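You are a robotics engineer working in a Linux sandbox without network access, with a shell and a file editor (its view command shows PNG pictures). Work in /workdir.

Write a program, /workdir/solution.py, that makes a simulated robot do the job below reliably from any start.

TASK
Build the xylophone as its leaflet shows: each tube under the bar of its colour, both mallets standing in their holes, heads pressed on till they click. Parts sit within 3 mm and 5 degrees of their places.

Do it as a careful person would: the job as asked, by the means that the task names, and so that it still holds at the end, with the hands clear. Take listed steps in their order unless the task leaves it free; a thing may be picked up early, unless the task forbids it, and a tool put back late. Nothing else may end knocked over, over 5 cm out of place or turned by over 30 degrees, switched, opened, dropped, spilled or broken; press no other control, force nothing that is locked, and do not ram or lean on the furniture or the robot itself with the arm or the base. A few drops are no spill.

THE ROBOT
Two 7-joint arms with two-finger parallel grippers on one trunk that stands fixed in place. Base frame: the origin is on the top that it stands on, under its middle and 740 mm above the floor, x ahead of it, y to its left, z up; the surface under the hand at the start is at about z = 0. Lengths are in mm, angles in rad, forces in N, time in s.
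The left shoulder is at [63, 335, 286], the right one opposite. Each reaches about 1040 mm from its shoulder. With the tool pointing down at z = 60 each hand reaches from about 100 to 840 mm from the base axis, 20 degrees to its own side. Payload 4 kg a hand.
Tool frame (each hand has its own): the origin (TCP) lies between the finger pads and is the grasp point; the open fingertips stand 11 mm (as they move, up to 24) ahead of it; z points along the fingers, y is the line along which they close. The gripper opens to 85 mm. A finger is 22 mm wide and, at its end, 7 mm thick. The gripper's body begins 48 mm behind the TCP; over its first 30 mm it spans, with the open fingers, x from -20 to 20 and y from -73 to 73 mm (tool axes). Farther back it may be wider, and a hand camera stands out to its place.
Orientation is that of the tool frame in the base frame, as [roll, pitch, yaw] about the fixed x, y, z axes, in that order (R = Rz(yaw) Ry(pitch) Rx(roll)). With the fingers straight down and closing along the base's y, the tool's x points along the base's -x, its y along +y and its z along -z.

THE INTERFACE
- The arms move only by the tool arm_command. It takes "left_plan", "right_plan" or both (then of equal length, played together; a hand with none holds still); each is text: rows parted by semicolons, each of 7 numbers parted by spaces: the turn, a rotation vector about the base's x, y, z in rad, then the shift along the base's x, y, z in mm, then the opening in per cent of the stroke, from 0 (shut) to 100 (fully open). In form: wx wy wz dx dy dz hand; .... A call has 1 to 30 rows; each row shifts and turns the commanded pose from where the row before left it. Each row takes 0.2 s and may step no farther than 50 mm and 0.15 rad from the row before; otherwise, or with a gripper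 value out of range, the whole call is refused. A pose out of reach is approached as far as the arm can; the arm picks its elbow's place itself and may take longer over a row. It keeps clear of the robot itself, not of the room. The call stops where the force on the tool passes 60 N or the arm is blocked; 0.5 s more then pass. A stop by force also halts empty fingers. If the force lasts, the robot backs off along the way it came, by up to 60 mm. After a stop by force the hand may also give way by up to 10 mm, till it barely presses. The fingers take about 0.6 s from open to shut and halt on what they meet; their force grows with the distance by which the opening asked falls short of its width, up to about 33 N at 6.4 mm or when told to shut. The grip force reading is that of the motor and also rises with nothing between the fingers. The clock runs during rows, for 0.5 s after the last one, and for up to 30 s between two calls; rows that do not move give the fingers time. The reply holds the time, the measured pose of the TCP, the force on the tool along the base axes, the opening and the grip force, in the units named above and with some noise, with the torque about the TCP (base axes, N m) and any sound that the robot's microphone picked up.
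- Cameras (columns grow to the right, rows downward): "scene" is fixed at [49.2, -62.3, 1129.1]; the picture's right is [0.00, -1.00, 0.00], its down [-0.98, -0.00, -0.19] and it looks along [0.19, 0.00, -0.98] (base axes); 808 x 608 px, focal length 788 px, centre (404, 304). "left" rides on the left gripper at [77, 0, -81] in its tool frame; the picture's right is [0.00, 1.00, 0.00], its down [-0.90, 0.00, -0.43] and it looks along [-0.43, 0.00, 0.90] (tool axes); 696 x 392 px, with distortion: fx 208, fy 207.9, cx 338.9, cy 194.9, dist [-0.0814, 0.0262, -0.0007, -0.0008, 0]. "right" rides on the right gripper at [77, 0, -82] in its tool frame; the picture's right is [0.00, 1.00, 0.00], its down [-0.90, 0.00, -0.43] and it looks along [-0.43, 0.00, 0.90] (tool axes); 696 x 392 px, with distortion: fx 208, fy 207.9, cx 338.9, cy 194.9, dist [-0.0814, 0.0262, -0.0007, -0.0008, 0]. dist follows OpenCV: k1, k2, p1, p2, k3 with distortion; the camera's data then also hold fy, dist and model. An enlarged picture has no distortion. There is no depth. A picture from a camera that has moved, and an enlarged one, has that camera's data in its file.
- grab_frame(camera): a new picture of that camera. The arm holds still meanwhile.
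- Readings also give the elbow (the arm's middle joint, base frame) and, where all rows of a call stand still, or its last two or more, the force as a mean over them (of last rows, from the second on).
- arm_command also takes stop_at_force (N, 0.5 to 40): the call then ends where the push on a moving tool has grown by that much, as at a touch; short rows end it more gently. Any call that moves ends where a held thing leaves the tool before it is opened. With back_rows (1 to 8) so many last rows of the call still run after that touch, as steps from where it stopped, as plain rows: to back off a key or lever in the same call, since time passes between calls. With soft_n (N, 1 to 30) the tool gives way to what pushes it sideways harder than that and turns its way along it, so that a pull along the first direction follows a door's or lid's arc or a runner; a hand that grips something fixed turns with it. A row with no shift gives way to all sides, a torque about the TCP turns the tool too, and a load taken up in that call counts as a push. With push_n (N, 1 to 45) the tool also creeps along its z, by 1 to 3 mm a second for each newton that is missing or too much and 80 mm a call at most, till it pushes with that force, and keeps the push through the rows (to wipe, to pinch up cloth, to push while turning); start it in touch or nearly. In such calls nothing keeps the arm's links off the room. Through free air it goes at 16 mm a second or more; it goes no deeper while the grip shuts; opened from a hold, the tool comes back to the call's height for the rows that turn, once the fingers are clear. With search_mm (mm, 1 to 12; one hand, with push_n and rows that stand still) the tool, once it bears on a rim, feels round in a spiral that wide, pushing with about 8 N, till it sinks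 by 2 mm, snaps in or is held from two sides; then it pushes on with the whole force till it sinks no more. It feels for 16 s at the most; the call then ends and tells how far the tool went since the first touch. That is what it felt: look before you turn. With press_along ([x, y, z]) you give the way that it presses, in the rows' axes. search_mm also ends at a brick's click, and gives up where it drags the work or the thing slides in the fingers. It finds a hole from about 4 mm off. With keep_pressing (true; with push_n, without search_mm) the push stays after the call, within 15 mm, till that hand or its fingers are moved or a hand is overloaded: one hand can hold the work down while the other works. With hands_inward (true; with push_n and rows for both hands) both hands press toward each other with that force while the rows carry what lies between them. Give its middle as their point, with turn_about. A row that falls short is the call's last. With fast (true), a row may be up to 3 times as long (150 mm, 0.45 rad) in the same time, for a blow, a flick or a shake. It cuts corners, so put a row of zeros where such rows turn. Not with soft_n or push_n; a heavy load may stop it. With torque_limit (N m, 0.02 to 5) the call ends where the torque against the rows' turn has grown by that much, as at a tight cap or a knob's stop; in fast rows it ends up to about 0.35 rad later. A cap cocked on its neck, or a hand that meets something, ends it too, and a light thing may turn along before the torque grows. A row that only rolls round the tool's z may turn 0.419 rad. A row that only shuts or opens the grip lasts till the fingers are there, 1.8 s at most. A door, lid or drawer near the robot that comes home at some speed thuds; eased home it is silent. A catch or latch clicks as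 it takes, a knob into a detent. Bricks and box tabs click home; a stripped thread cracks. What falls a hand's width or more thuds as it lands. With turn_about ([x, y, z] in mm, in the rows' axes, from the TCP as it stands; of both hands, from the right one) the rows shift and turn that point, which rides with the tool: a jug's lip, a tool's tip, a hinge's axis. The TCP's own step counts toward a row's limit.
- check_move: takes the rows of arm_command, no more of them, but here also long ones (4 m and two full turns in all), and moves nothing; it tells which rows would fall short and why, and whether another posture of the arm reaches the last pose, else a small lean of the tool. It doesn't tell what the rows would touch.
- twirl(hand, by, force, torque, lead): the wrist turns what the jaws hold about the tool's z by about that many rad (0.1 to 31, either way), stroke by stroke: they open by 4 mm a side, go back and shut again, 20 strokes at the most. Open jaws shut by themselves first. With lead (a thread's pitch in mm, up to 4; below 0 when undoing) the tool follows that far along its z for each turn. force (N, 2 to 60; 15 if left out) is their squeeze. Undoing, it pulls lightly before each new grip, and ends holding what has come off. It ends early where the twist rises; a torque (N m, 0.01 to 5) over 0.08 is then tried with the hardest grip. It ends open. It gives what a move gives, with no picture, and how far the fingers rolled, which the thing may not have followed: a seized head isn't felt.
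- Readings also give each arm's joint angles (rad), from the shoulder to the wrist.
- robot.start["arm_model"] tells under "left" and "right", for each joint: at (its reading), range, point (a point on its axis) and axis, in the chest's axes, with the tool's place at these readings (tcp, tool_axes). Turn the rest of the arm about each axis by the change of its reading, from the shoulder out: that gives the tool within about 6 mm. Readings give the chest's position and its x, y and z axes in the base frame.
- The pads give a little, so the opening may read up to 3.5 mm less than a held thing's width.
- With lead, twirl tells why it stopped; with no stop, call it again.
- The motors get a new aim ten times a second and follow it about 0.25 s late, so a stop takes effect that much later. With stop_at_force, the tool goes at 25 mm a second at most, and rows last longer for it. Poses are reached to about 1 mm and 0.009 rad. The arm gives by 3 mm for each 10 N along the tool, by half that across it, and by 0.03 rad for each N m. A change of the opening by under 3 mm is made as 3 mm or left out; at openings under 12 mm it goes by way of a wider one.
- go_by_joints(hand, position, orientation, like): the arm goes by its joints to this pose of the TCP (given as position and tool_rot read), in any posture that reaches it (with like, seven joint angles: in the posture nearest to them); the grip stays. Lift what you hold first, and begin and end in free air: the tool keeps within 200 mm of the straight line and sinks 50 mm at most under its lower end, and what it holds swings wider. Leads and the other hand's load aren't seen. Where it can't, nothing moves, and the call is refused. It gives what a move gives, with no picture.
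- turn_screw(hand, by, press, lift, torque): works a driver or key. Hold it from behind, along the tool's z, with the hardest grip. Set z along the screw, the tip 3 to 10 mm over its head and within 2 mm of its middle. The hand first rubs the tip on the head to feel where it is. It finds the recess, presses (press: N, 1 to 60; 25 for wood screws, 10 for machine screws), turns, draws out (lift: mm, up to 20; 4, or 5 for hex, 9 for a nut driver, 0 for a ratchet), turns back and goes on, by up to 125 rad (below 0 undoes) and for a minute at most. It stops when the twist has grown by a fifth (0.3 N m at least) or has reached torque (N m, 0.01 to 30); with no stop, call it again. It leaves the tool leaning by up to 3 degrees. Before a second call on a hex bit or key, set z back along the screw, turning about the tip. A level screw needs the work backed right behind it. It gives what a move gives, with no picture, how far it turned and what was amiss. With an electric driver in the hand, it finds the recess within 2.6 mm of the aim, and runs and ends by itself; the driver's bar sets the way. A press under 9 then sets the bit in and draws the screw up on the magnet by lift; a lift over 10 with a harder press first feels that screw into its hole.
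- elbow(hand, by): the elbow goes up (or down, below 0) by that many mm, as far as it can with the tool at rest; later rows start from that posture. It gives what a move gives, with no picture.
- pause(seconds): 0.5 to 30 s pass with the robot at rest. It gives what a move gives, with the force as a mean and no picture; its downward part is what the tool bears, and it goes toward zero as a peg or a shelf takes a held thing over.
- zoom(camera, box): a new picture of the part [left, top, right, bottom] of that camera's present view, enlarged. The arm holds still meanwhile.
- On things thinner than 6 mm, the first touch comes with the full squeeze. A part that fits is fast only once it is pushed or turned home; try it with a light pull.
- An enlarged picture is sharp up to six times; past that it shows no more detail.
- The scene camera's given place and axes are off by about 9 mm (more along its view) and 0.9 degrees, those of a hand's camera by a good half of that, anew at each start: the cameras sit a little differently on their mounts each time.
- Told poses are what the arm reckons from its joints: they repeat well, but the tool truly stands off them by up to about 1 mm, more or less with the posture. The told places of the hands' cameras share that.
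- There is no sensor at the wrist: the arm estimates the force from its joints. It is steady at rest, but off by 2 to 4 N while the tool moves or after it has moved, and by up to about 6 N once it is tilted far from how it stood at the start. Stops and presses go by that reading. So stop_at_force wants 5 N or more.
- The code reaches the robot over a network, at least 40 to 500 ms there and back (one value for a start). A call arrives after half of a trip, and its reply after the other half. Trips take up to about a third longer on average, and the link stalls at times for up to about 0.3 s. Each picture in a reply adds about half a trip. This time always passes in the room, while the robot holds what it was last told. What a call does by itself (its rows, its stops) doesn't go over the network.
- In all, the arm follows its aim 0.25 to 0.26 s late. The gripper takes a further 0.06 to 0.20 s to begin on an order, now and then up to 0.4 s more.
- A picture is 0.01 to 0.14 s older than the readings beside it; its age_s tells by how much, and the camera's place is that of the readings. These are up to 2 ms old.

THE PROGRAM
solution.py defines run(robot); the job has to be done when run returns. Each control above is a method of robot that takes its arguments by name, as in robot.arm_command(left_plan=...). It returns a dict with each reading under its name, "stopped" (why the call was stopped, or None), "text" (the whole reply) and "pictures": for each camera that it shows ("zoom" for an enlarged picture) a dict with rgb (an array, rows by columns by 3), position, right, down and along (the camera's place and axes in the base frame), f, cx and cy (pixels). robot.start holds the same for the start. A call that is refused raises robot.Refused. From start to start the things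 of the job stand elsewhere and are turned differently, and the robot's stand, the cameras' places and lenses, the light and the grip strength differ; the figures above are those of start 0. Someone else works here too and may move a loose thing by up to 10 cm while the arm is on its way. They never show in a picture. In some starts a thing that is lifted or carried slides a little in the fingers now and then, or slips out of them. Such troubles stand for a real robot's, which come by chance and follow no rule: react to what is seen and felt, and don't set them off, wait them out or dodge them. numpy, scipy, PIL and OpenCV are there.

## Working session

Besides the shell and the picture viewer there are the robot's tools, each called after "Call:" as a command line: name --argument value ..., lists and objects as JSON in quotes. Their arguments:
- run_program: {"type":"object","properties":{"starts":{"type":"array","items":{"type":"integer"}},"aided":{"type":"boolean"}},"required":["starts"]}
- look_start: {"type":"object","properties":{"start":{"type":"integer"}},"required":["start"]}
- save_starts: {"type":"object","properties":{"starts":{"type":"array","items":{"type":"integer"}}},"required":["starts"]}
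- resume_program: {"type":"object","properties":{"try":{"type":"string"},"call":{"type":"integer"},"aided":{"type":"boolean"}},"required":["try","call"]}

Start 0 reads:
clock: 0.0
left_position: [457.6, 36.4, 373.9]
left_tool_rot: [-3.14, 0.0, -3.138]
left_wrist_force: [0.0, 0.0, 0.0]
left_moment: [0.0, 0.0, 0.0]
left_finger_gap: 85.1
left_grip_force: 0.1
left_joint angles: [0.525, 0.452, -0.194, 1.07, 0.082, 1.627, 2.443]
left_elbow: [221.1, 243.1, 664.9]
right_position: [381.3, -257.8, 373.2]
right_tool_rot: [-3.14, 0.002, -3.142]
right_wrist_force: [0.0, 0.0, 0.0]
right_moment: [0.0, 0.0, 0.0]
right_finger_gap: 85.1
right_grip_force: 0.0
right_joint angles: [2.11, -0.473, 1.323, 1.637, 0.459, 1.623, 2.351]
right_elbow: [163.9, -483.9, 662.8]
chest position: [-0.1, -0.1, 285.7]
chest axes: [[1.0, 0.0, 0.0], [0.0, 1.0, 0.0], [0.0, 0.0, 1.0]]
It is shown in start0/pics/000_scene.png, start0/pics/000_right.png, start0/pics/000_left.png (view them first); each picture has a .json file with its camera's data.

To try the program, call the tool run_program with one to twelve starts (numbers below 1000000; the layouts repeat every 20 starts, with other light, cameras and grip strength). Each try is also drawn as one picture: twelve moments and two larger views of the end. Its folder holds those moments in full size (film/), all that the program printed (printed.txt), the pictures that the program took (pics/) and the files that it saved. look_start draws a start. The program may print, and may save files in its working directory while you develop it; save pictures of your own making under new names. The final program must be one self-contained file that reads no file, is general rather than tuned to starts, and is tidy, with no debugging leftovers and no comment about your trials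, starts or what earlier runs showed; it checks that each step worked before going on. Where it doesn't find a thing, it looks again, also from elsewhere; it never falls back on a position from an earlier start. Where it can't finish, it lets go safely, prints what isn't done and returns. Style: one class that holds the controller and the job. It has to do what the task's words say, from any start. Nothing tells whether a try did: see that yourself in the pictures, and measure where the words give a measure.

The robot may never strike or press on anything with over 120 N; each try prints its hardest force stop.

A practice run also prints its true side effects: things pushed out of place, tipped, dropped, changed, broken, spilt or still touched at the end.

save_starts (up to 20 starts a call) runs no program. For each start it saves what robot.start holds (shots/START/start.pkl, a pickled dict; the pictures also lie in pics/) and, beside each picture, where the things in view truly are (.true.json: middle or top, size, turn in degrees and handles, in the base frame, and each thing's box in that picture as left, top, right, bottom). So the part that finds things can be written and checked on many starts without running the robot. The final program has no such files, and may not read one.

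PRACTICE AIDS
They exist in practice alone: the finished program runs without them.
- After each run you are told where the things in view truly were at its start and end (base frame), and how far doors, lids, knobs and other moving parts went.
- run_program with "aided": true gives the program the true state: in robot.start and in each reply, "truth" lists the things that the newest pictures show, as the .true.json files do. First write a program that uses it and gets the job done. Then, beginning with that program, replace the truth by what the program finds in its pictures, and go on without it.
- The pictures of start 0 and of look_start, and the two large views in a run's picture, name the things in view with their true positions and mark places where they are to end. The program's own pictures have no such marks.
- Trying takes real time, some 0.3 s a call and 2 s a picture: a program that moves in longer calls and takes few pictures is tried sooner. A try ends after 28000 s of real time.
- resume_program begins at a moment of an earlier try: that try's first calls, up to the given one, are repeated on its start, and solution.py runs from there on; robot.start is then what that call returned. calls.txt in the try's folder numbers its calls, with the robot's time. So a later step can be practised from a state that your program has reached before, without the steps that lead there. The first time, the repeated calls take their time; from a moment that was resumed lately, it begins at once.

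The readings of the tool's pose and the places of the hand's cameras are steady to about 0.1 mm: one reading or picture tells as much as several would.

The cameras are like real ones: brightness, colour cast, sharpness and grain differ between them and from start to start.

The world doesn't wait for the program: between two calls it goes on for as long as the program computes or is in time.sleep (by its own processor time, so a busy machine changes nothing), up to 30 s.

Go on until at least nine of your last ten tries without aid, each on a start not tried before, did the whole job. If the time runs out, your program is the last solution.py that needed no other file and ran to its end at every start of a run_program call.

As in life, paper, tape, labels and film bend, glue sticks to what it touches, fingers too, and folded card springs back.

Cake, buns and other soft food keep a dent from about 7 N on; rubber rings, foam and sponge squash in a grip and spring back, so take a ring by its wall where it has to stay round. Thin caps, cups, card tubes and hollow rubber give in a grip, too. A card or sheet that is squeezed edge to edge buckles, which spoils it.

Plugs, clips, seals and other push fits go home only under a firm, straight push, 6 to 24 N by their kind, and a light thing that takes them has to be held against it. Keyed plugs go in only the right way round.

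```bash
cd /workdir; ls -laR . | head -50; for f in start0/pics/*.json; do echo $f; cat $f; echo; done; nproc; free -g; python3 -V; pip list 2>/dev/null
```

```text
.:
total 16
drwxr-xr-x  4 agent agent 4096 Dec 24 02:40 .
drwxr-xr-x 22 root  root  4096 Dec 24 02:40 ..
drwxr-xr-x  2 agent agent 4096 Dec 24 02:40 pics
drwxr-xr-x  3 agent agent 4096 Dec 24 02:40 start0

./pics:
total 8
drwxr-xr-x 2 agent agent 4096 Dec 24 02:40 .
drwxr-xr-x 4 agent agent 4096 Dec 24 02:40 ..

./start0:
total 12
drwxr-xr-x 3 agent agent 4096 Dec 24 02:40 .
drwxr-xr-x 4 agent agent 4096 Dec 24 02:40 ..
drwxr-xr-x 2 agent agent 4096 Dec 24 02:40 pics

./start0/pics:
total 1380
drwxr-xr-x 2 agent agent   4096 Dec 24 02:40 .
drwxr-xr-x 3 agent agent   4096 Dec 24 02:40 ..
-rw-r--r-- 1 agent agent    272 Jan  1  1970 000_left.json
-rw-r--r-- 1 agent agent 398222 Jan  1  1970 000_left.png
-rw-r--r-- 1 agent agent    272 Jan  1  1970 000_right.json
-rw-r--r-- 1 agent agent 361471 Jan  1  1970 000_right.png
-rw-r--r-- 1 agent agent    192 Jan  1  1970 000_scene.json
-rw-r--r-- 1 agent agent 622724 Jan  1  1970 000_scene.png
start0/pics/000_left.json
{"position": [381.8, 36.6, 455.6], "right": [-0.0059, 1.0, -0.0025], "down": [0.9024, 0.0064, 0.4308], "along": [0.4309, 0.0002, -0.9024], "f": 208.0, "cx": 338.9, "cy": 194.9, "fy": 207.9, "dist": [-0.0814, 0.0262, -0.0007, -0.0008, 0], "model": "radial", "age_s": 0.041}
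start0/pics/000_right.json
{"position": [304.4, -257.5, 454.3], "right": [-0.002, 1.0, -0.0022], "down": [0.902, 0.0027, 0.4317], "along": [0.4317, -0.0011, -0.902], "f": 208.0, "cx": 338.9, "cy": 194.9, "fy": 207.9, "dist": [-0.0814, 0.0262, -0.0007, -0.0008, 0], "model": "radial", "age_s": 0.038}
start0/pics/000_scene.json
{"position": [49.2, -62.3, 1129.1], "right": [0.0016, -1.0, 0.0], "down": [-0.9815, -0.0015, -0.1915], "along": [0.1915, 0.0003, -0.9815], "f": 788.3, "cx": 404.0, "cy": 304.0, "age_s": 0.092}
2
               total        used        free      shared  buff/cache   available
Mem:               3           0           3           0           0           3
Swap:              0           0           0
Python 3.13.15
```

View /workdir/start0/pics/000_scene.png

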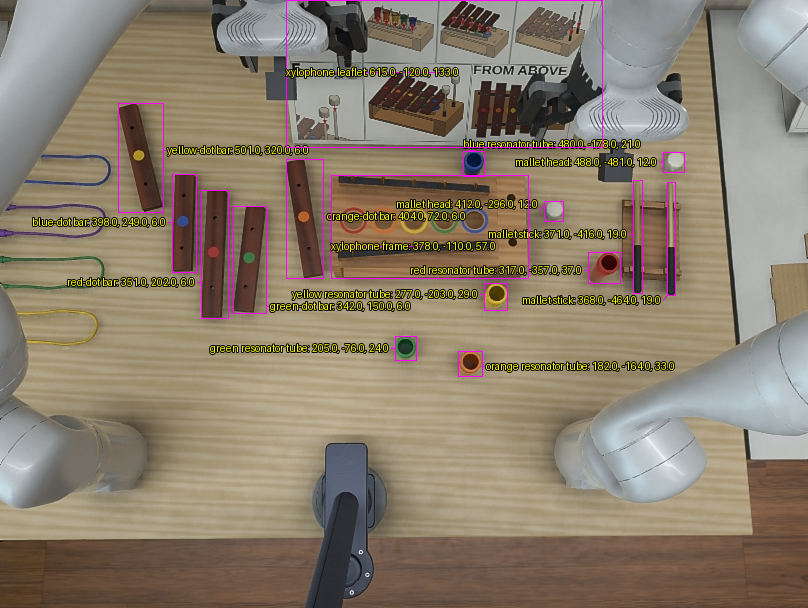

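View /workdir/start0/pics/000_right.png

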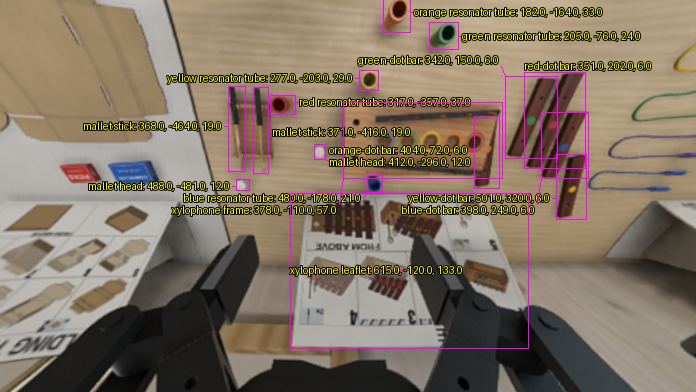

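View /workdir/start0/pics/000_left.png

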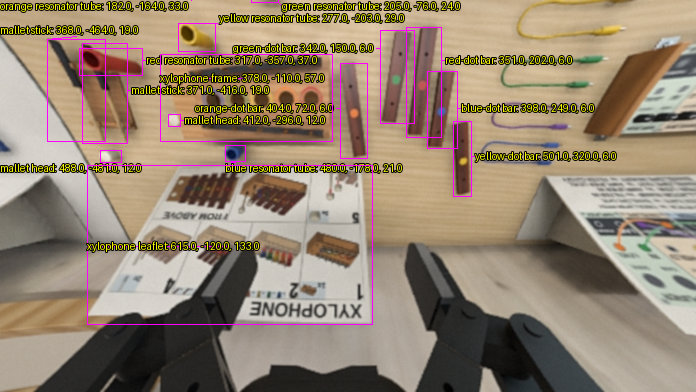

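Call:
save_starts --starts '[0,1,2,3,4,5,6,7,8,9,10,11,12,13,14,15,16,17,18,19]'

```text
shots/0: start.pkl, pics/000_scene.true.json, pics/000_right.true.json, pics/000_left.true.json
shots/1: start.pkl, pics/000_scene.true.json, pics/000_right.true.json, pics/000_left.true.json
shots/2: start.pkl, pics/000_scene.true.json, pics/000_right.true.json, pics/000_left.true.json
shots/3: start.pkl, pics/000_scene.true.json, pics/000_right.true.json, pics/000_left.true.json
shots/4: start.pkl, pics/000_scene.true.json, pics/000_right.true.json, pics/000_left.true.json
shots/5: start.pkl, pics/000_scene.true.json, pics/000_right.true.json, pics/000_left.true.json
shots/6: start.pkl, pics/000_scene.true.json, pics/000_right.true.json, pics/000_left.true.json
shots/7: start.pkl, pics/000_scene.true.json, pics/000_right.true.json, pics/000_left.true.json
shots/8: start.pkl, pics/000_scene.true.json, pics/000_right.true.json, pics/000_left.true.json
shots/9: start.pkl, pics/000_scene.true.json, pics/000_right.true.json, pics/000_left.true.json
shots/10: start.pkl, pics/000_scene.true.json, pics/000_right.true.json, pics/000_left.true.json
shots/11: start.pkl, pics/000_scene.true.json, pics/000_right.true.json, pics/000_left.true.json
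shots/12: start.pkl, pics/000_scene.true.json, pics/000_right.true.json, pics/000_left.true.json
shots/13: start.pkl, pics/000_scene.true.json, pics/000_right.true.json, pics/000_left.true.json
shots/14: start.pkl, pics/000_scene.true.json, pics/000_right.true.json, pics/000_left.true.json
shots/15: start.pkl, pics/000_scene.true.json, pics/000_right.true.json, pics/000_left.true.json
shots/16: start.pkl, pics/000_scene.true.json, pics/000_right.true.json, pics/000_left.true.json
shots/17: start.pkl, pics/000_scene.true.json, pics/000_right.true.json, pics/000_left.true.json
shots/18: start.pkl, pics/000_scene.true.json, pics/000_right.true.json, pics/000_left.true.json
shots/19: start.pkl, pics/000_scene.true.json, pics/000_right.true.json, pics/000_left.true.json
```

Call:
look_start --start 1

```text
clock: 0.0
left_position: [424.2, 176.8, 321.7]
left_tool_rot: [3.141, 0.0, -3.14]
left_wrist_force: [0.0, 0.0, 0.0]
left_moment: [0.0, 0.0, 0.0]
left_finger_gap: 85.2
left_grip_force: 0.1
left_joint angles: [-0.103, 0.272, -0.653, 1.555, 0.168, 1.374, 2.574]
left_elbow: [168.1, 348.0, 692.0]
right_position: [495.3, -224.6, 299.9]
right_tool_rot: [3.138, -0.002, 3.14]
right_wrist_force: [0.0, 0.0, 0.0]
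right_moment: [0.0, 0.0, 0.0]
right_finger_gap: 85.2
right_grip_force: 0.2
right_joint angles: [-0.436, 0.583, -1.152, 1.435, 0.527, 1.461, 2.431]
right_elbow: [261.8, -434.0, 640.0]
chest position: [-0.1, -0.1, 285.7]
chest axes: [[1.0, 0.0004, 0.0], [-0.0004, 1.0, 0.0], [0.0, 0.0, 1.0]]
pictures: runs/002_start1/pics/000_scene.png, runs/002_start1/pics/000_right.png, runs/002_start1/pics/000_left.png
```

```bash
cd /workdir; cat shots/0/pics/000_scene.true.json; echo; ls shots/0 shots/0/pics; python3 -c "
import pickle
s=pickle.load(open('shots/0/start.pkl','rb'))
for k,v in s.items():
    if k=='pictures':
        for c,p in v.items(): print(c,{a:(b if a!='rgb' else b.shape) for a,b in p.items()})
    else: print(k,repr(v))
"; python3 -c "import cv2,scipy,numpy;print(cv2.__version__,scipy.__version__,numpy.__version__)"; python3 -c "import matplotlib"
```

```text
{"time_s": 0.0, "things": [{"name": "red resonator tube", "centre": [317.0, -357.0, 37.0], "size": [30.0, 30.0, 75.0], "yaw": -146.0, "tilt": 0, "foot_top_z": [0.0, 75.0], "box": [588, 252, 620, 283]}, {"name": "red-dot bar", "centre": [351.0, 202.0, 6.0], "size": [28.0, 190.0, 12.0], "yaw": -90.0, "tilt": 0, "foot_top_z": [0.0, 12.0], "box": [201, 190, 228, 318]}, {"name": "orange resonator tube", "centre": [182.0, -164.0, 33.0], "size": [30.0, 30.0, 66.0], "yaw": 13.0, "tilt": 0, "foot_top_z": [0.0, 66.0], "box": [458, 351, 482, 376]}, {"name": "orange-dot bar", "centre": [404.0, 72.0, 6.0], "size": [28.0, 179.0, 12.0], "yaw": -80.0, "tilt": 0, "foot_top_z": [0.0, 12.0], "box": [286, 159, 323, 278]}, {"name": "yellow resonator tube", "centre": [277.0, -203.0, 29.0], "size": [30.0, 30.0, 58.0], "yaw": 1.0, "tilt": 0, "foot_top_z": [0.0, 58.0], "box": [484, 283, 507, 310]}, {"name": "yellow-dot bar", "centre":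 [501.0, 320.0, 6.0], "size": [28.0, 168.0, 12.0], "yaw": -74.0, "tilt": 0, "foot_top_z": [0.0, 12.0], "box": [118, 103, 163, 212]}, {"name": "green resonator tube", "centre": [205.0, -76.0, 24.0], "size": [30.0, 30.0, 48.0], "yaw": -167.0, "tilt": 0, "foot_top_z": [0.0, 48.0], "box": [395, 336, 416, 360]}, {"name": "green-dot bar", "centre": [342.0, 150.0, 6.0], "size": [28.0, 157.0, 12.0], "yaw": -95.0, "tilt": 0, "foot_top_z": [0.0, 12.0], "box": [233, 206, 266, 313]}, {"name": "blue resonator tube", "centre": [480.0, -178.0, 21.0], "size": [30.0, 30.0, 42.0], "yaw": 116.0, "tilt": 0, "foot_top_z": [0.0, 42.0], "box": [463, 151, 484, 176]}, {"name": "blue-dot bar", "centre": [398.0, 249.0, 6.0], "size": [28.0, 146.0, 12.0], "yaw": -89.0, "tilt": 0, "foot_top_z": [0.0, 12.0], "box": [172, 174, 196, 272]}, {"name": "mallet stick", "centre": [371.0, -416.0, 19.0], "size": [11.0, 11.0, 170.0], "yaw": -93.0, "tilt": 90, "foot_top_z": [13.0, 26.0], "box": [633, 180, 642, 293]}, {"name": "mallet stick", "centre": [368.0, -464.0, 19.0], "size": [11.0, 11.0, 170.0], "yaw": -94.0, "tilt": 90, "foot_top_z": [13.0, 26.0], "box": [667, 182, 675, 295]}, {"name": "mallet head", "centre": [412.0, -296.0, 12.0], "size": [25.0, 25.0, 23.0], "yaw": -75.0, "tilt": 0, "foot_top_z": [0.0, 23.0], "box": [544, 201, 563, 221]}, {"name": "mallet head", "centre": [488.0, -481.0, 12.0], "size": [25.0, 25.0, 23.0], "yaw": -35.0, "tilt": 0, "foot_top_z": [0.0, 23.0], "box": [663, 152, 684, 172]}, {"name": "xylophone frame", "centre": [378.0, -110.0, 57.0], "size": [270.0, 130.0, 113.0], "yaw": -90.0, "tilt": 0, "foot_top_z": [0.0, 113.0], "box": [331, 175, 528, 278]}, {"name": "xylophone leaflet", "centre": [615.0, -120.0, 133.0], "size": [420.0, 193.0, 265.0], "yaw": -91.0, "tilt": 0, "foot_top_z":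 [0.0, 265.0], "box": [286, 0, 602, 147]}]}
shots/0:
pics
start.pkl

shots/0/pics:
000_left.json
000_left.png
000_left.true.json
000_right.json
000_right.png
000_right.true.json
000_scene.json
000_scene.png
000_scene.true.json
stopped None
text 'clock: 0.0\nleft_position: [457.6, 36.4, 373.9]\nleft_tool_rot: [-3.14, 0.0, -3.138]\nleft_wrist_force: [0.0, 0.0, 0.0]\nleft_moment: [0.0, 0.0, 0.0]\nleft_finger_gap: 85.1\nleft_grip_force: 0.1\nleft_joint angles: [0.525, 0.452, -0.194, 1.07, 0.082, 1.627, 2.443]\nleft_elbow: [221.1, 243.1, 664.9]\nright_position: [381.3, -257.8, 373.2]\nright_tool_rot: [-3.14, 0.002, -3.142]\nright_wrist_force: [0.0, 0.0, 0.0]\nright_moment: [0.0, 0.0, 0.0]\nright_finger_gap: 85.1\nright_grip_force: 0.0\nright_joint angles: [2.11, -0.473, 1.323, 1.637, 0.459, 1.623, 2.351]\nright_elbow: [163.9, -483.9, 662.8]\nchest position: [-0.1, -0.1, 285.7]\nchest axes: [[1.0, 0.0, 0.0], [0.0, 1.0, 0.0], [0.0, 0.0, 1.0]]'
clock 0.0
left_position [457.6, 36.4, 373.9]
left_tool_rot [-3.14, 0.0, -3.138]
left_wrist_force [0.0, 0.0, 0.0]
left_moment [0.0, 0.0, 0.0]
left_finger_gap 85.1
left_grip_force 0.1
left_joint angles [0.525, 0.452, -0.194, 1.07, 0.082, 1.627, 2.443]
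left_elbow [221.1, 243.1, 664.9]
right_position [381.3, -257.8, 373.2]
right_tool_rot [-3.14, 0.002, -3.142]
right_wrist_force [0.0, 0.0, 0.0]
right_moment [0.0, 0.0, 0.0]
right_finger_gap 85.1
right_grip_force 0.0
right_joint angles [2.11, -0.473, 1.323, 1.637, 0.459, 1.623, 2.351]
right_elbow [163.9, -483.9, 662.8]
chest position [-0.1, -0.1, 285.7]
chest axes [[1.0, 0.0, 0.0], [0.0, 1.0, 0.0], [0.0, 0.0, 1.0]]
scene {'position': array([  49.2,  -62.3, 1129.1]), 'right': array([ 0.0016, -1.    ,  0.    ]), 'down': array([-0.9815, -0.0015, -0.1915]), 'along': array([ 1.915e-01,  3.000e-04, -9.815e-01]), 'f': 788.3, 'cx': 404.0, 'cy': 304.0, 'age_s': 0.092, 'rgb': (608, 808, 3)}
right {'position': array([ 304.4, -257.5,  454.3]), 'right': array([-0.002 ,  1.    , -0.0022]), 'down': array([0.902 , 0.0027, 0.4317]), 'along': array([ 0.4317, -0.0011, -0.902 ]), 'f': 208.0, 'cx': 338.9, 'cy': 194.9, 'fy': 207.9, 'dist': array([-0.0814,  0.0262, -0.0007, -0.0008,  0.    ]), 'model': 'radial', 'age_s': 0.038, 'rgb': (392, 696, 3)}
left {'position': array([381.8,  36.6, 455.6]), 'right': array([-0.0059,  1.    , -0.0025]), 'down': array([0.9024, 0.0064, 0.4308]), 'along': array([ 4.309e-01,  2.000e-04, -9.024e-01]), 'f': 208.0, 'cx': 338.9, 'cy': 194.9, 'fy': 207.9, 'dist': array([-0.0814,  0.0262, -0.0007, -0.0008,  0.    ]), 'model': 'radial', 'age_s': 0.041, 'rgb': (392, 696, 3)}
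arm_model {'left': {'at': [0.525, 0.45169, -0.19356, 1.06919, 0.08255, 1.6263, 2.44346], 'range': [[-3.05433, 3.05433], [-2.19911, 2.19911], [-3.05433, 3.05433], [0.03491, 2.53073], [-3.05433, 3.05433], [-2.04204, 2.04204], [-3.05433, 3.05433]], 'point': [[60.0, 330.0, -128.3], [62.7, 334.7, 0.0], [145.4, 294.1, 189.3], [220.7, 243.2, 379.1], [376.5, 105.2, 391.5], [457.6, 37.3, 397.6], [457.5, 36.8, 230.1]], 'axis': [[0.0, 0.0, -1.0], [0.5012, 0.8653, 0.0], [0.3777, -0.2188, 0.8997], [0.6416, 0.7624, -0.084], [0.767, -0.6392, 0.057], [0.6403, 0.7681, -0.0016], [0.0002, -0.0022, -1.0]], 'slides': [False, False, False, False, False, False, False], 'tcp': [457.6, 36.5, 88.1], 'tool_axes': [[-1.0, -0.0033, -0.0002], [-0.0033, 1.0, -0.0022], [0.0002, -0.0022, -1.0]]}, 'right': {'at': [2.11028, -0.47264, 1.32348, 1.6366, 0.45989, 1.62368, 2.35148], 'range': [[-3.05433, 3.05433], [-2.19911, 2.19911], [-3.05433, 3.05433], [0.03491, 2.53073], [-3.05433, 3.05433], [-2.04204, 2.04204], [-3.05433, 3.05433]], 'point': [[60.0, -330.0, -128.3], [64.6, -327.2, 0.0], [119.3, -406.1, 187.4], [164.3, -484.4, 377.5], [306.7, -332.6, 391.3], [381.0, -257.4, 396.9], [381.1, -257.5, 229.4]], 'axis': [[0.0, 0.0, 1.0], [-0.8579, -0.5137, 0.0], [-0.2339, 0.3906, -0.8904], [-0.6536, 0.6148, 0.4414], [-0.7029, -0.7093, -0.0527], [-0.7102, 0.704, -0.002], [-0.0013, 0.0015, 1.0]], 'slides': [False, False, False, False, False, False, False], 'tcp': [381.3, -257.7, 87.4], 'tool_axes': [[-1.0, 0.0003, -0.0013], [0.0003, 1.0, -0.0015], [0.0013, -0.0015, -1.0]]}}
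4.12.0 1.16.1 2.3.5Traceback (most recent call last):
  File "<string>", line 1, in <module>
    import matplotlib
ModuleNotFoundError: No module named 'matplotlib'
```

View /workdir/runs/002_start1/pics/000_scene.png

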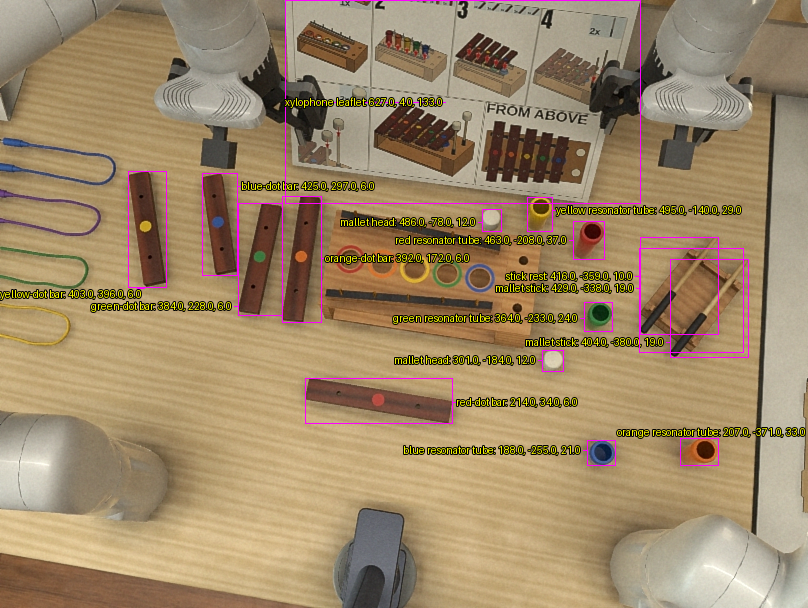

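```bash
cd /workdir; mkdir -p v; python3 -c "
import cv2,numpy as np
for k in range(0,20,4):
    ims=[cv2.imread(f'shots/{i}/pics/000_scene.png') for i in range(k,k+4)]
    cv2.imwrite(f'v/m{k}.jpg',np.vstack([np.hstack(ims[:2]),np.hstack(ims[2:])]))
"
python3 -c "
import json,pickle
for i in range(20):
    T={}
    print('---',i)
    s=pickle.load(open(f'shots/{i}/start.pkl','rb'))
    print(s['left_position'],s['right_position'],s['chest position'],s['pictures']['scene']['position'],s['pictures']['scene']['f'])
    seen=set();out=[]
    for c in ['scene','left','right']:
        for t in json.load(open(f'shots/{i}/pics/000_{c}.true.json'))['things']:
            k=(t['name'],tuple(t['centre']))
            if k in seen: continue
            seen.add(k); out.append('%s %d,%d,%d/%d'%(t['name'].replace(' resonator tube','T').replace('-dot bar','B').replace('mallet ','').replace('xylophone ',''),*t['centre'],t['yaw']))
    print('; '.join(out))
"
```

```text
--- 0
[457.6, 36.4, 373.9] [381.3, -257.8, 373.2] [-0.1, -0.1, 285.7] [  49.2  -62.3 1129.1] 788.3
redT 317,-357,37/-146; redB 351,202,6/-90; orangeT 182,-164,33/13; orangeB 404,72,6/-80; yellowT 277,-203,29/1; yellowB 501,320,6/-74; greenT 205,-76,24/-167; greenB 342,150,6/-95; blueT 480,-178,21/116; blueB 398,249,6/-89; stick 371,-416,19/-93; stick 368,-464,19/-94; head 412,-296,12/-75; head 488,-481,12/-35; frame 378,-110,57/-90; leaflet 615,-120,133/-91
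--- 1
[424.2, 176.8, 321.7] [495.3, -224.6, 299.9] [-0.1, -0.1, 285.7] [  37.3  -63.3 1083.6] 831.4
redT 463,-208,37/-100; redB 214,34,6/0; orangeT 207,-371,33/-45; orangeB 392,172,6/-87; yellowT 495,-140,29/-11; yellowB 403,396,6/-68; greenT 364,-233,24/-124; greenB 384,228,6/-90; blueT 188,-255,21/-62; blueB 425,297,6/-70; stick 429,-338,19/-121; stick 404,-380,19/-121; head 486,-78,12/-133; head 301,-184,12/-170; stick rest 416,-359,10/-121; leaflet 627,4,133/-89
--- 2
[362.8, 100.1, 353.6] [520.6, -372.4, 278.5] [-0.1, 0.0, 285.6] [ 83.4 866.4 577.8] 726.7
redT 211,-265,37/-58; redB 337,284,6/-81; orangeT 240,-34,33/11; orangeB 151,26,6/156; yellowT 318,-236,29/141; yellowB 439,428,6/-99; greenT 422,-221,24/175; greenB 381,205,6/96; blueT 477,109,21/-98; blueB 540,280,6/100; stick 346,-334,19/-58; stick 371,-376,19/-59; head 213,-112,12/-29; head 277,101,12/4; stick rest 359,-355,10/-58; frame 378,-10,57/-90
--- 3
[455.3, -65.2, 371.9] [207.6, -781.8, 278.0] [-0.1, -0.2, 285.8] [ -437.5 -1770.5  1055. ] 835.2Traceback (most recent call last):
  File "<string>", line 13, in <module>
    seen.add(k); out.append('%s %d,%d,%d/%d'%(t['name'].replace(' resonator tube','T').replace('-dot bar','B').replace('mallet ','').replace('xylophone ',''),*t['centre'],t['yaw']))
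                                                                                                                                                                           ~^^^^^^^
KeyError: 'yaw'
```

View /workdir/v/m0.jpg

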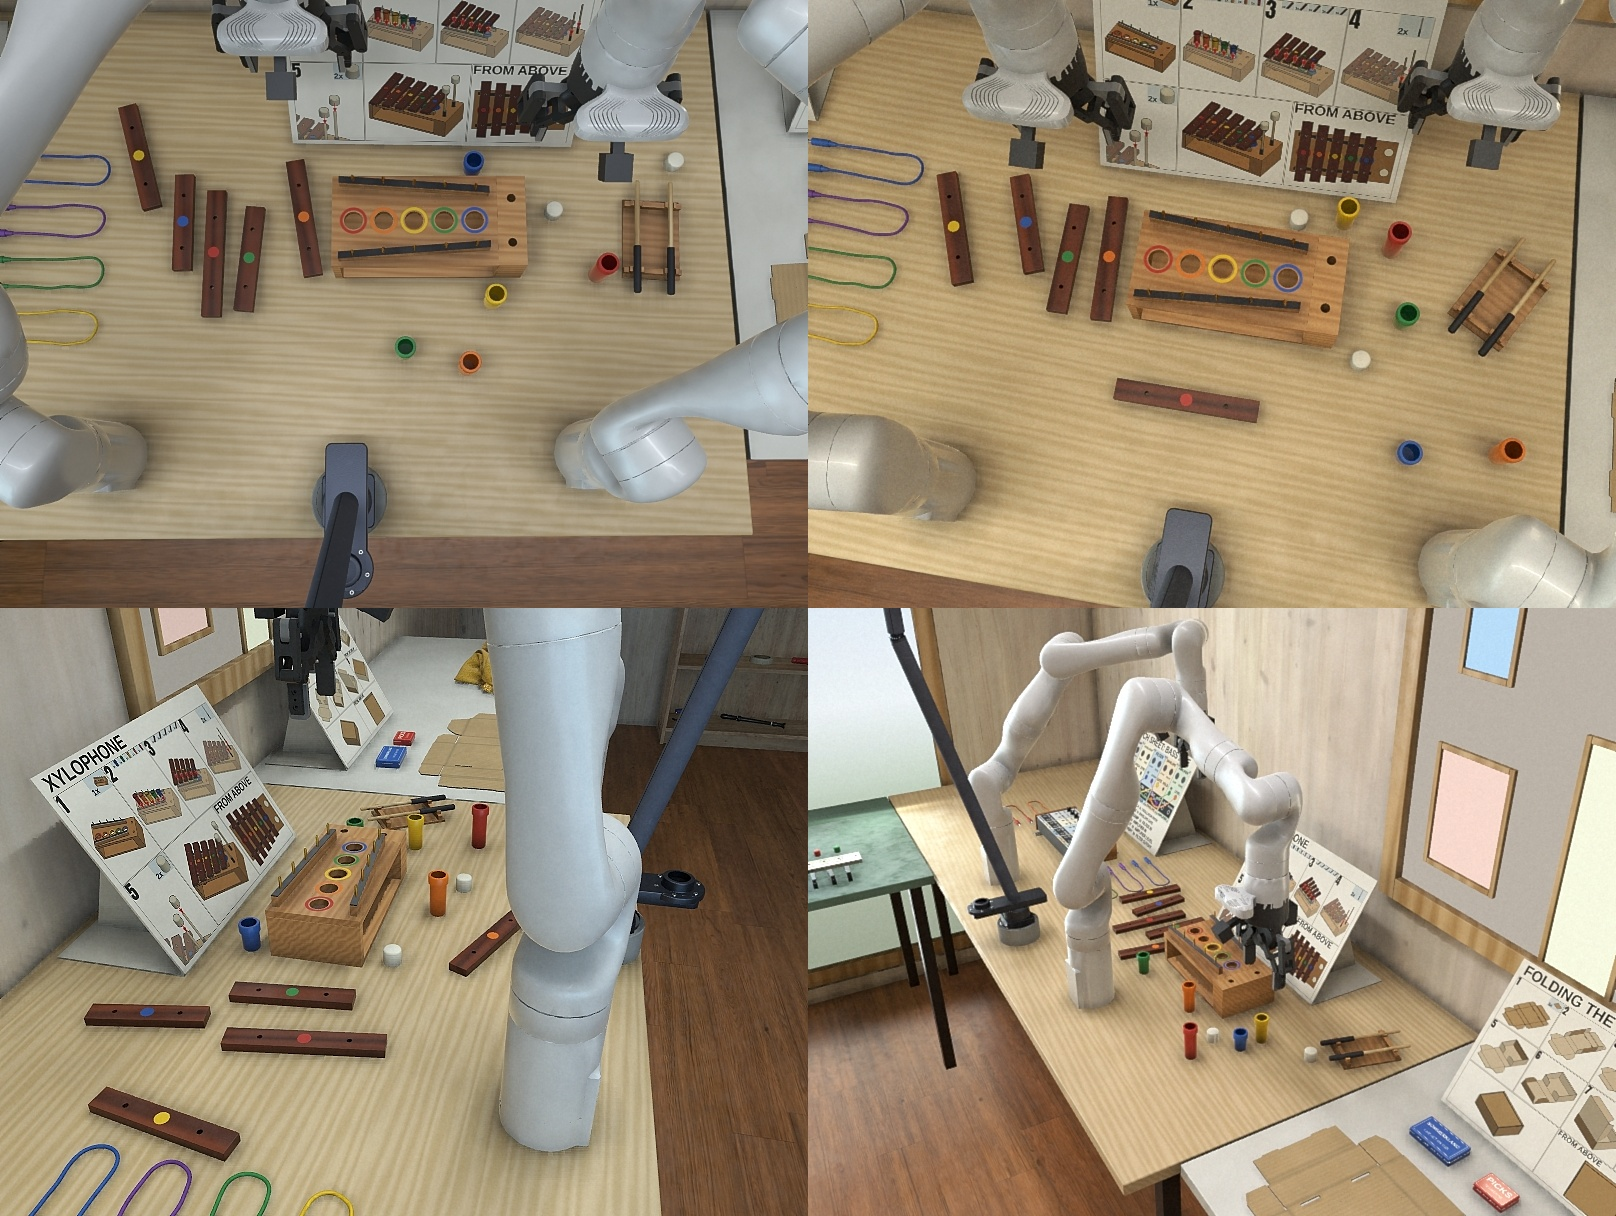

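```bash
cd /workdir; cat > truth.py <<'E'
import json,pickle
def things(i):
    seen=set();out=[]
    for c in ['scene','left','right']:
        for t in json.load(open(f'shots/{i}/pics/000_{c}.true.json'))['things']:
            k=(t['name'],tuple(t.get('centre',t.get('top',[0]))))
            if k in seen: continue
            seen.add(k); out.append(t)
    return out
if __name__=='__main__':
  for i in range(20):
    print('---',i)
    s=pickle.load(open(f'shots/{i}/start.pkl','rb'))
    print(s['left_position'],s['right_position'],s['pictures']['scene']['position'],s['pictures']['scene']['f'], s['left_tool_rot'],s['right_tool_rot'])
    out=[]
    for t in things(i):
        if 'yaw' not in t: out.append(t['name']); continue
        out.append('%s %d,%d/%d'%(t['name'].replace(' resonator tube','T').replace('-dot bar','B').replace('mallet ','').replace('xylophone ',''),*t['centre'][:2],t['yaw']))
    print('; '.join(out))
E
python3 truth.py
```

```text
--- 0
[457.6, 36.4, 373.9] [381.3, -257.8, 373.2] [  49.2  -62.3 1129.1] 788.3 [-3.14, 0.0, -3.138] [-3.14, 0.002, -3.142]
redT 317,-357/-146; redB 351,202/-90; orangeT 182,-164/13; orangeB 404,72/-80; yellowT 277,-203/1; yellowB 501,320/-74; greenT 205,-76/-167; greenB 342,150/-95; blueT 480,-178/116; blueB 398,249/-89; stick 371,-416/-93; stick 368,-464/-94; head 412,-296/-75; head 488,-481/-35; frame 378,-110/-90; leaflet 615,-120/-91
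--- 1
[424.2, 176.8, 321.7] [495.3, -224.6, 299.9] [  37.3  -63.3 1083.6] 831.4 [3.141, 0.0, -3.14] [3.138, -0.002, 3.14]
redT 463,-208/-100; redB 214,34/0; orangeT 207,-371/-45; orangeB 392,172/-87; yellowT 495,-140/-11; yellowB 403,396/-68; greenT 364,-233/-124; greenB 384,228/-90; blueT 188,-255/-62; blueB 425,297/-70; stick 429,-338/-121; stick 404,-380/-121; head 486,-78/-133; head 301,-184/-170; stick rest 416,-359/-121; leaflet 627,4/-89
--- 2
[362.8, 100.1, 353.6] [520.6, -372.4, 278.5] [ 83.4 866.4 577.8] 726.7 [3.141, 0.0, -3.14] [3.141, 0.002, -3.14]
redT 211,-265/-58; redB 337,284/-81; orangeT 240,-34/11; orangeB 151,26/156; yellowT 318,-236/141; yellowB 439,428/-99; greenT 422,-221/175; greenB 381,205/96; blueT 477,109/-98; blueB 540,280/100; stick 346,-334/-58; stick 371,-376/-59; head 213,-112/-29; head 277,101/4; stick rest 359,-355/-58; frame 378,-10/-90
--- 3
[455.3, -65.2, 371.9] [207.6, -781.8, 278.0] [ -437.5 -1770.5  1055. ] 835.2 [-3.142, 0.0, -3.141] [-3.141, 0.0, -3.141]
redT 149,-619/-52; redB 305,-104/-94; orangeT 219,-480/-8; orangeB 262,-227/-99; yellowT 297,-644/-96; yellowB 370,31/86; greenT 198,-298/-127; greenB 348,-167/-91; blueT 247,-645/77; blueB 362,-39/-84; stick 463,-754/-106; stick 449,-801/-106; head 350,-742/97; head 213,-593/-57; brown pizza-style box inner wall; brown pizza-style box wall top
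--- 4
[419.0, 189.1, 359.9] [356.3, -120.9, 376.8] [ -14.5  -33.3 1168.4] 737.3 [3.141, 0.0, 3.142] [3.142, 0.0, -3.141]
redT 432,-223/6; redB 357,345/-93; orangeT 358,-235/99; orangeB 82,120/112; yellowT 223,101/71; yellowB 478,469/-84; greenT 368,-154/-15; greenB 255,239/116; blueT 129,20/-148; blueB 267,432/-64; stick 411,-297/-96; stick 406,-345/-96; head 186,-115/-112; head 236,-147/-107; leaflet 570,52/-89; frame 328,40/-90
--- 5
[457.7, 47.4, 383.4] [472.2, -442.1, 360.2] [ -745.9 -1093.1  1090.7] 835.2 [-3.14, 0.003, -3.141] [-3.14, 0.002, -3.14]
redT 371,-429/104; redB 365,277/-96; orangeT 488,-29/65; orangeB 221,-55/-163; yellowT 552,-192/12; yellowB 428,406/-83; greenT 139,-172/-146; greenB 310,204/-100; blueT 418,-229/-104; blueB 417,338/-96; stick 408,-326/-90; stick 408,-374/-90; head 356,-218/37; head 254,-195/-9; leaflet 625,60/-90; frame 378,-10/-90
--- 6
[452.6, 80.5, 301.8] [503.5, -371.1, 305.3] [ -35.3 -866.8  670.2] 752.9 [3.142, 0.0, 3.141] [-3.14, 0.0, -3.14]
redT 372,-349/121; redB 410,192/-92; orangeT 407,-296/99; orangeB 411,83/-89; yellowT 272,-74/39; yellowB 406,304/-87; greenT 207,-166/46; greenB 367,137/-86; blueT 487,6/-142; blueB 379,249/-85; stick 433,-431/-83; stick 439,-479/-83; head 538,-366/46; head 324,-508/-94; stick rest 436,-455/-83; leaflet 632,-110/-90
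--- 7
[455.8, 62.7, 374.7] [407.7, -360.3, 309.8] [ -19.6   -6.8 1108.9] 741.8 [-3.14, 0.002, -3.14] [3.141, 0.002, 3.142]
redT 376,-258/-170; redB 438,239/-90; orangeT 193,-420/-157; orangeB 151,-65/127; yellowT 142,-205/12; yellowB 450,364/-92; greenT 300,-272/161; greenB 258,127/-73; blueT 576,-337/102; blueB 237,261/-90; stick 339,-373/-76; stick 350,-420/-77; head 212,-192/59; head 221,-291/-43; stick rest 344,-396/-76; leaflet 535,-77/-84
--- 8
[455.4, -61.6, 373.9] [207.1, -781.5, 279.4] [ -161.3 -1022.5   742.4] 708.8 [3.141, 0.0, -3.14] [-3.142, 0.0, -3.141]
redT 201,-675/-89; redB 384,-7/-88; orangeT 393,-512/81; orangeB 219,-128/98; yellowT 267,-499/-160; yellowB 357,128/-87; greenT 173,-265/-142; greenB 353,-60/-87; blueT 318,-715/59; blueB 349,61/-89; stick 357,-602/-79; stick 366,-649/-80; head 449,-707/-100; head 230,-599/44; brown pizza-style box inner wall; brown pizza-style box wall top
--- 9
[458.8, 42.6, 382.7] [359.7, -286.6, 331.9] [  59.9  -82.1 1139.7] 643.5 [-3.141, 0.0, -3.138] [3.142, 0.0, -3.142]
redT 603,-375/-6; redB 298,192/-84; orangeT 164,-371/152; orangeB 159,-22/1; yellowT 421,-333/-3; yellowB 486,319/-93; greenT 241,-73/29; greenB 375,85/-110; blueT 267,-313/-92; blueB 394,265/-86; stick 428,-429/-76; stick 440,-477/-76; head 168,-245/31; head 331,-333/117; frame 378,-110/-90; leaflet 615,-112/-91
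--- 10
[433.5, 154.1, 316.8] [412.1, -204.5, 361.4] [ -74.2  115.  1397.2] 835.2 [3.141, 0.0, -3.14] [3.141, 0.002, -3.14]
redT 551,-389/-80; redB 398,287/-93; orangeT 453,-203/138; orangeB 363,178/-84; yellowT 476,-117/105; yellowB 195,255/-107; greenT 381,-194/165; greenB 397,232/-91; blueT 312,-186/81; blueB 474,385/83; stick 408,-326/-90; stick 408,-374/-90; head 200,-53/-30; head 551,-269/163; frame 378,-10/-90; leaflet 632,-10/-90
--- 11
[455.9, -60.6, 382.4] [171.0, -662.2, 346.7] [-91.9 388.9 708.4] 682.2 [3.142, 0.0, 3.141] [-3.141, 0.0, 3.141]
redT 415,-562/70; redB 433,-58/-92; orangeT 224,-474/17; orangeB 331,-183/-86; yellowT 144,-550/117; yellowB 295,65/-89; greenT 243,-704/77; greenB 341,-107/-92; blueT 506,-722/-171; blueB 354,7/-86; stick 369,-669/-89; stick 370,-718/-89; head 294,-545/176; head 343,-581/131; stick rest 369,-693/-89; brown pizza-style box inner wall
--- 12
[540.3, 58.2, 310.4] [445.5, -311.5, 280.8] [-341.9 1023.9 1399.5] 835.2 [-3.141, 0.0, 3.141] [-3.141, 0.0, 3.142]
redT 183,-208/95; redB 329,197/95; orangeT 229,-439/-84; orangeB 341,66/-95; yellowT 191,-303/-40; yellowB 451,319/-79; greenT 250,-254/-134; greenB 365,133/-92; blueT 488,-295/-96; blueB 398,249/-89; stick 432,-427/-83; stick 439,-476/-83; head 241,-136/157; head 420,-337/-137; leaflet 627,-86/-89; frame 378,-110/-90
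--- 13
[424.4, 175.0, 313.9] [479.4, -256.7, 320.9] [-541.2 1036.  1365.8] 835.2 [3.14, 0.0, -3.142] [-3.141, 0.002, -3.141]
redT 434,-199/-28; redB 419,301/-89; orangeT 487,-93/131; orangeB 200,99/-61; yellowT 169,-140/32; yellowB 364,423/-83; greenT 230,-107/178; greenB 290,234/-84; blueT 372,-325/12; blueB 371,360/-88; stick 511,-331/-88; stick 512,-380/-88; head 278,-275/76; head 341,-197/46; stick rest 512,-356/-88; frame 378,-10/-90
--- 14
[453.0, -78.5, 308.0] [62.1, -676.5, 336.3] [ -506.7 -1348.1   912.1] 835.2 [-3.142, 0.0, -3.141] [3.142, 0.0, -3.142]
redT 436,-755/-68; redB 246,-170/89; orangeT 369,-719/77; orangeB 252,-277/-94; yellowT 75,-511/173; yellowB 322,-44/-90; greenT -4,-602/108; greenB 269,-219/-91; blueT 113,-561/-96; blueB 135,-87/103; stick 213,-752/-119; stick 190,-795/-119; head 333,-820/-154; head 310,-673/2; blue patch lead; stick rest 201,-774/-119
--- 15
[541.1, 47.5, 315.6] [380.1, -258.7, 347.7] [-238.7 -688.1 1172.7] 835.2 [-3.142, 0.0, 3.142] [-3.142, 0.0, -3.142]
redT 485,-371/-52; redB 349,242/-88; orangeT 151,-329/-93; orangeB 349,119/-87; yellowT 328,-314/-97; yellowB 331,376/95; greenT 212,-112/151; greenB 277,185/-83; blueT 395,-270/176; blueB 323,300/-85; stick 357,-376/-86; stick 361,-424/-86; head 233,-406/-89; head 132,-174/37; leaflet 562,-60/-91; frame 328,-60/-90
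--- 16
[455.9, -54.0, 382.5] [404.8, -506.6, 354.9] [   13.4 -1008.    833.4] 596.5 [3.14, -0.002, 3.141] [3.141, 0.0, 3.141]
redT 197,-358/76; redB 425,-67/-92; orangeT 491,-586/61; orangeB 376,-168/-94; yellowT 487,-400/156; yellowB 488,63/-82; greenT 157,-706/-9; greenB 398,-117/-91; blueT 198,-559/158; blueB 294,12/-73; stick 400,-671/-93; stick 397,-720/-93; head 402,-552/178; head 266,-411/-9; frame 378,-360/-90; leaflet 632,-360/-90
--- 17
[341.0, 157.4, 375.3] [487.4, -240.2, 293.5] [-474.5 -612.1 1115.7] 835.2 [3.141, -0.002, -3.136] [3.141, 0.001, -3.141]
redT 505,-246/76; redB 446,293/-94; orangeT 489,40/148; orangeB 221,162/-87; yellowT 231,6/109; yellowB 309,435/-94; greenT 118,-220/98; greenB 388,227/-95; blueT 373,-222/-46; blueB 368,371/-98; stick 405,-306/-87; stick 407,-354/-88; head 495,-79/43; head 498,-152/-118; stick rest 406,-330/-88; leaflet 634,-29/-90
--- 18
[455.5, -61.1, 382.8] [344.9, -523.5, 357.5] [  20.8 -852.7  970.3] 704.5 [3.142, 0.0, 3.141] [3.14, 0.004, -3.14]
redT 220,-579/-120; redB 414,-66/-94; orangeT 432,-294/137; orangeB 348,-175/-91; yellowT 528,-613/-107; yellowB 399,84/-87; greenT 454,-767/-32; greenB 366,-122/-86; blueT 373,-583/74; blueB 242,-6/-84; stick 382,-654/-92; stick 380,-702/-93; head 274,-549/-103; head 429,-512/-32; frame 328,-360/-90; stick rest 381,-678/-93
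--- 19
[363.0, 99.0, 364.0] [417.8, -192.8, 363.4] [  48.9 -263.8 1056.7] 680.6 [-3.141, 0.0, 3.141] [3.141, 0.0, 3.14]
redT 347,-208/143; redB 377,293/-92; orangeT 219,57/89; orangeB 494,85/10; yellowT 194,-271/144; yellowB 418,417/-86; greenT 285,-280/-34; greenB 214,181/70; blueT 157,-117/-37; blueB 406,354/-80; stick 461,-294/-108; stick 446,-340/-108; head 421,-222/159; head 265,-344/165; frame 378,-10/-90; stick rest 453,-317/-108
```

View /workdir/v/m4.jpg

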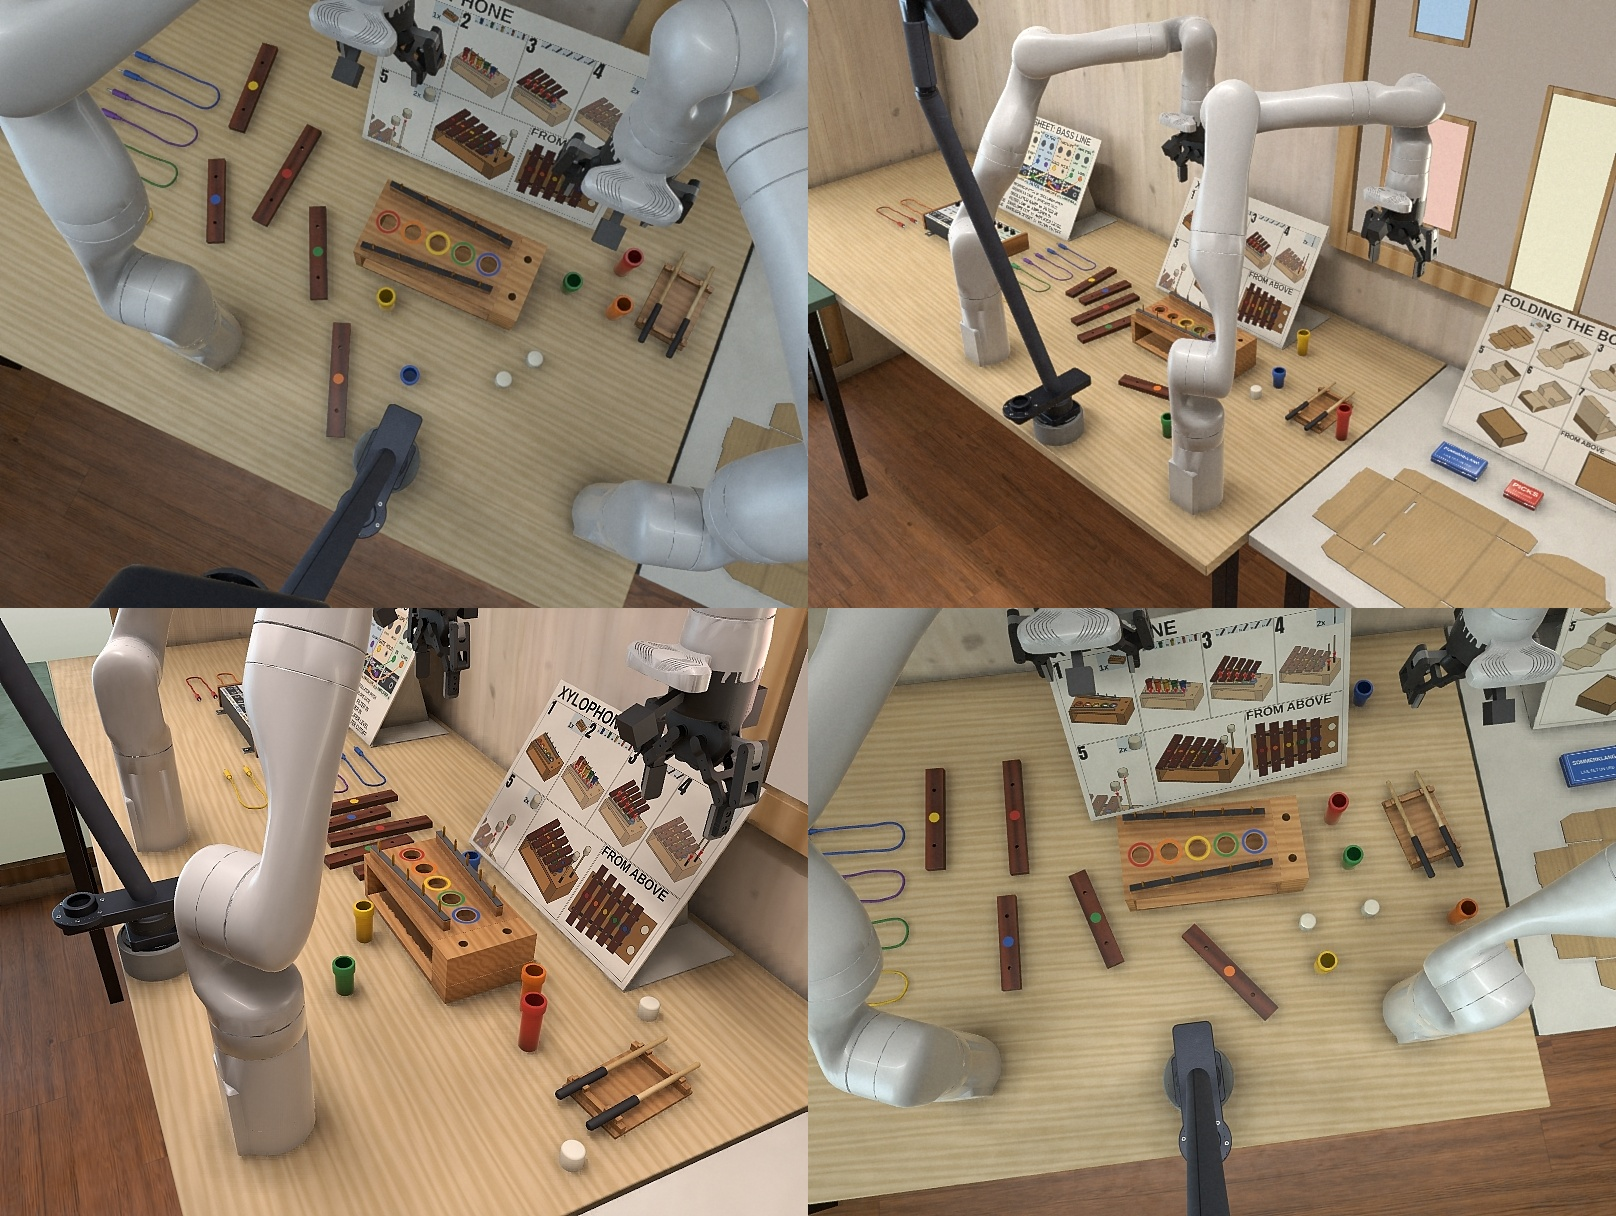

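```bash
cd /workdir; python3 -c "
import cv2,numpy as np
ims=[cv2.resize(cv2.imread(f'shots/{i}/pics/000_scene.png'),None,fx=.62,fy=.62,interpolation=cv2.INTER_AREA) for i in range(8,20)]
cv2.imwrite('v/m.jpg',np.vstack([np.hstack(ims[k:k+4]) for k in (0,4,8)]))
"
cat > solution.py <<'E'
import numpy as np, cv2, pickle
from scipy.spatial.transform import Rotation as Rot
def run(robot):
    s=robot.start
    print([k for k in s], [k for k in dir(robot) if not k.startswith('_')])
    def mv(dx,dy,dz,hand,n=8):
        return ';'.join(['0 0 0 %f %f %f 100'%(dx/n,dy/n,dz/n)]*n)
    r=robot.arm_command(left_plan=mv(-50,350,0,'l',10),right_plan=mv(-50,-300,0,'r',10))
    print(r['text'], list(r), list(r['pictures']))
    for box in ([280,0,450,150],[440,0,610,150],[320,160,540,290],[600,170,700,300],[530,195,570,225],[580,245,630,290],[160,160,280,330]):
        r=robot.zoom(camera='scene',box=box)
        p=r['pictures']['zoom']
        print(r['clock'],{k:(v if k!='rgb' else v.shape) for k,v in p.items()})
    r=robot.zoom(camera='left',box=[200,50,400,200])
    p=r['pictures']['zoom']
    print(r['text'],{k:(v if k!='rgb' else v.shape) for k,v in p.items()})
    r=robot.grab_frame(camera='left')
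    print(r['text'],list(r['pictures']))
    r=robot.check_move(left_plan=mv(900,0,0,'l',2))
    print(r)
E
```

```text
(no output)
```

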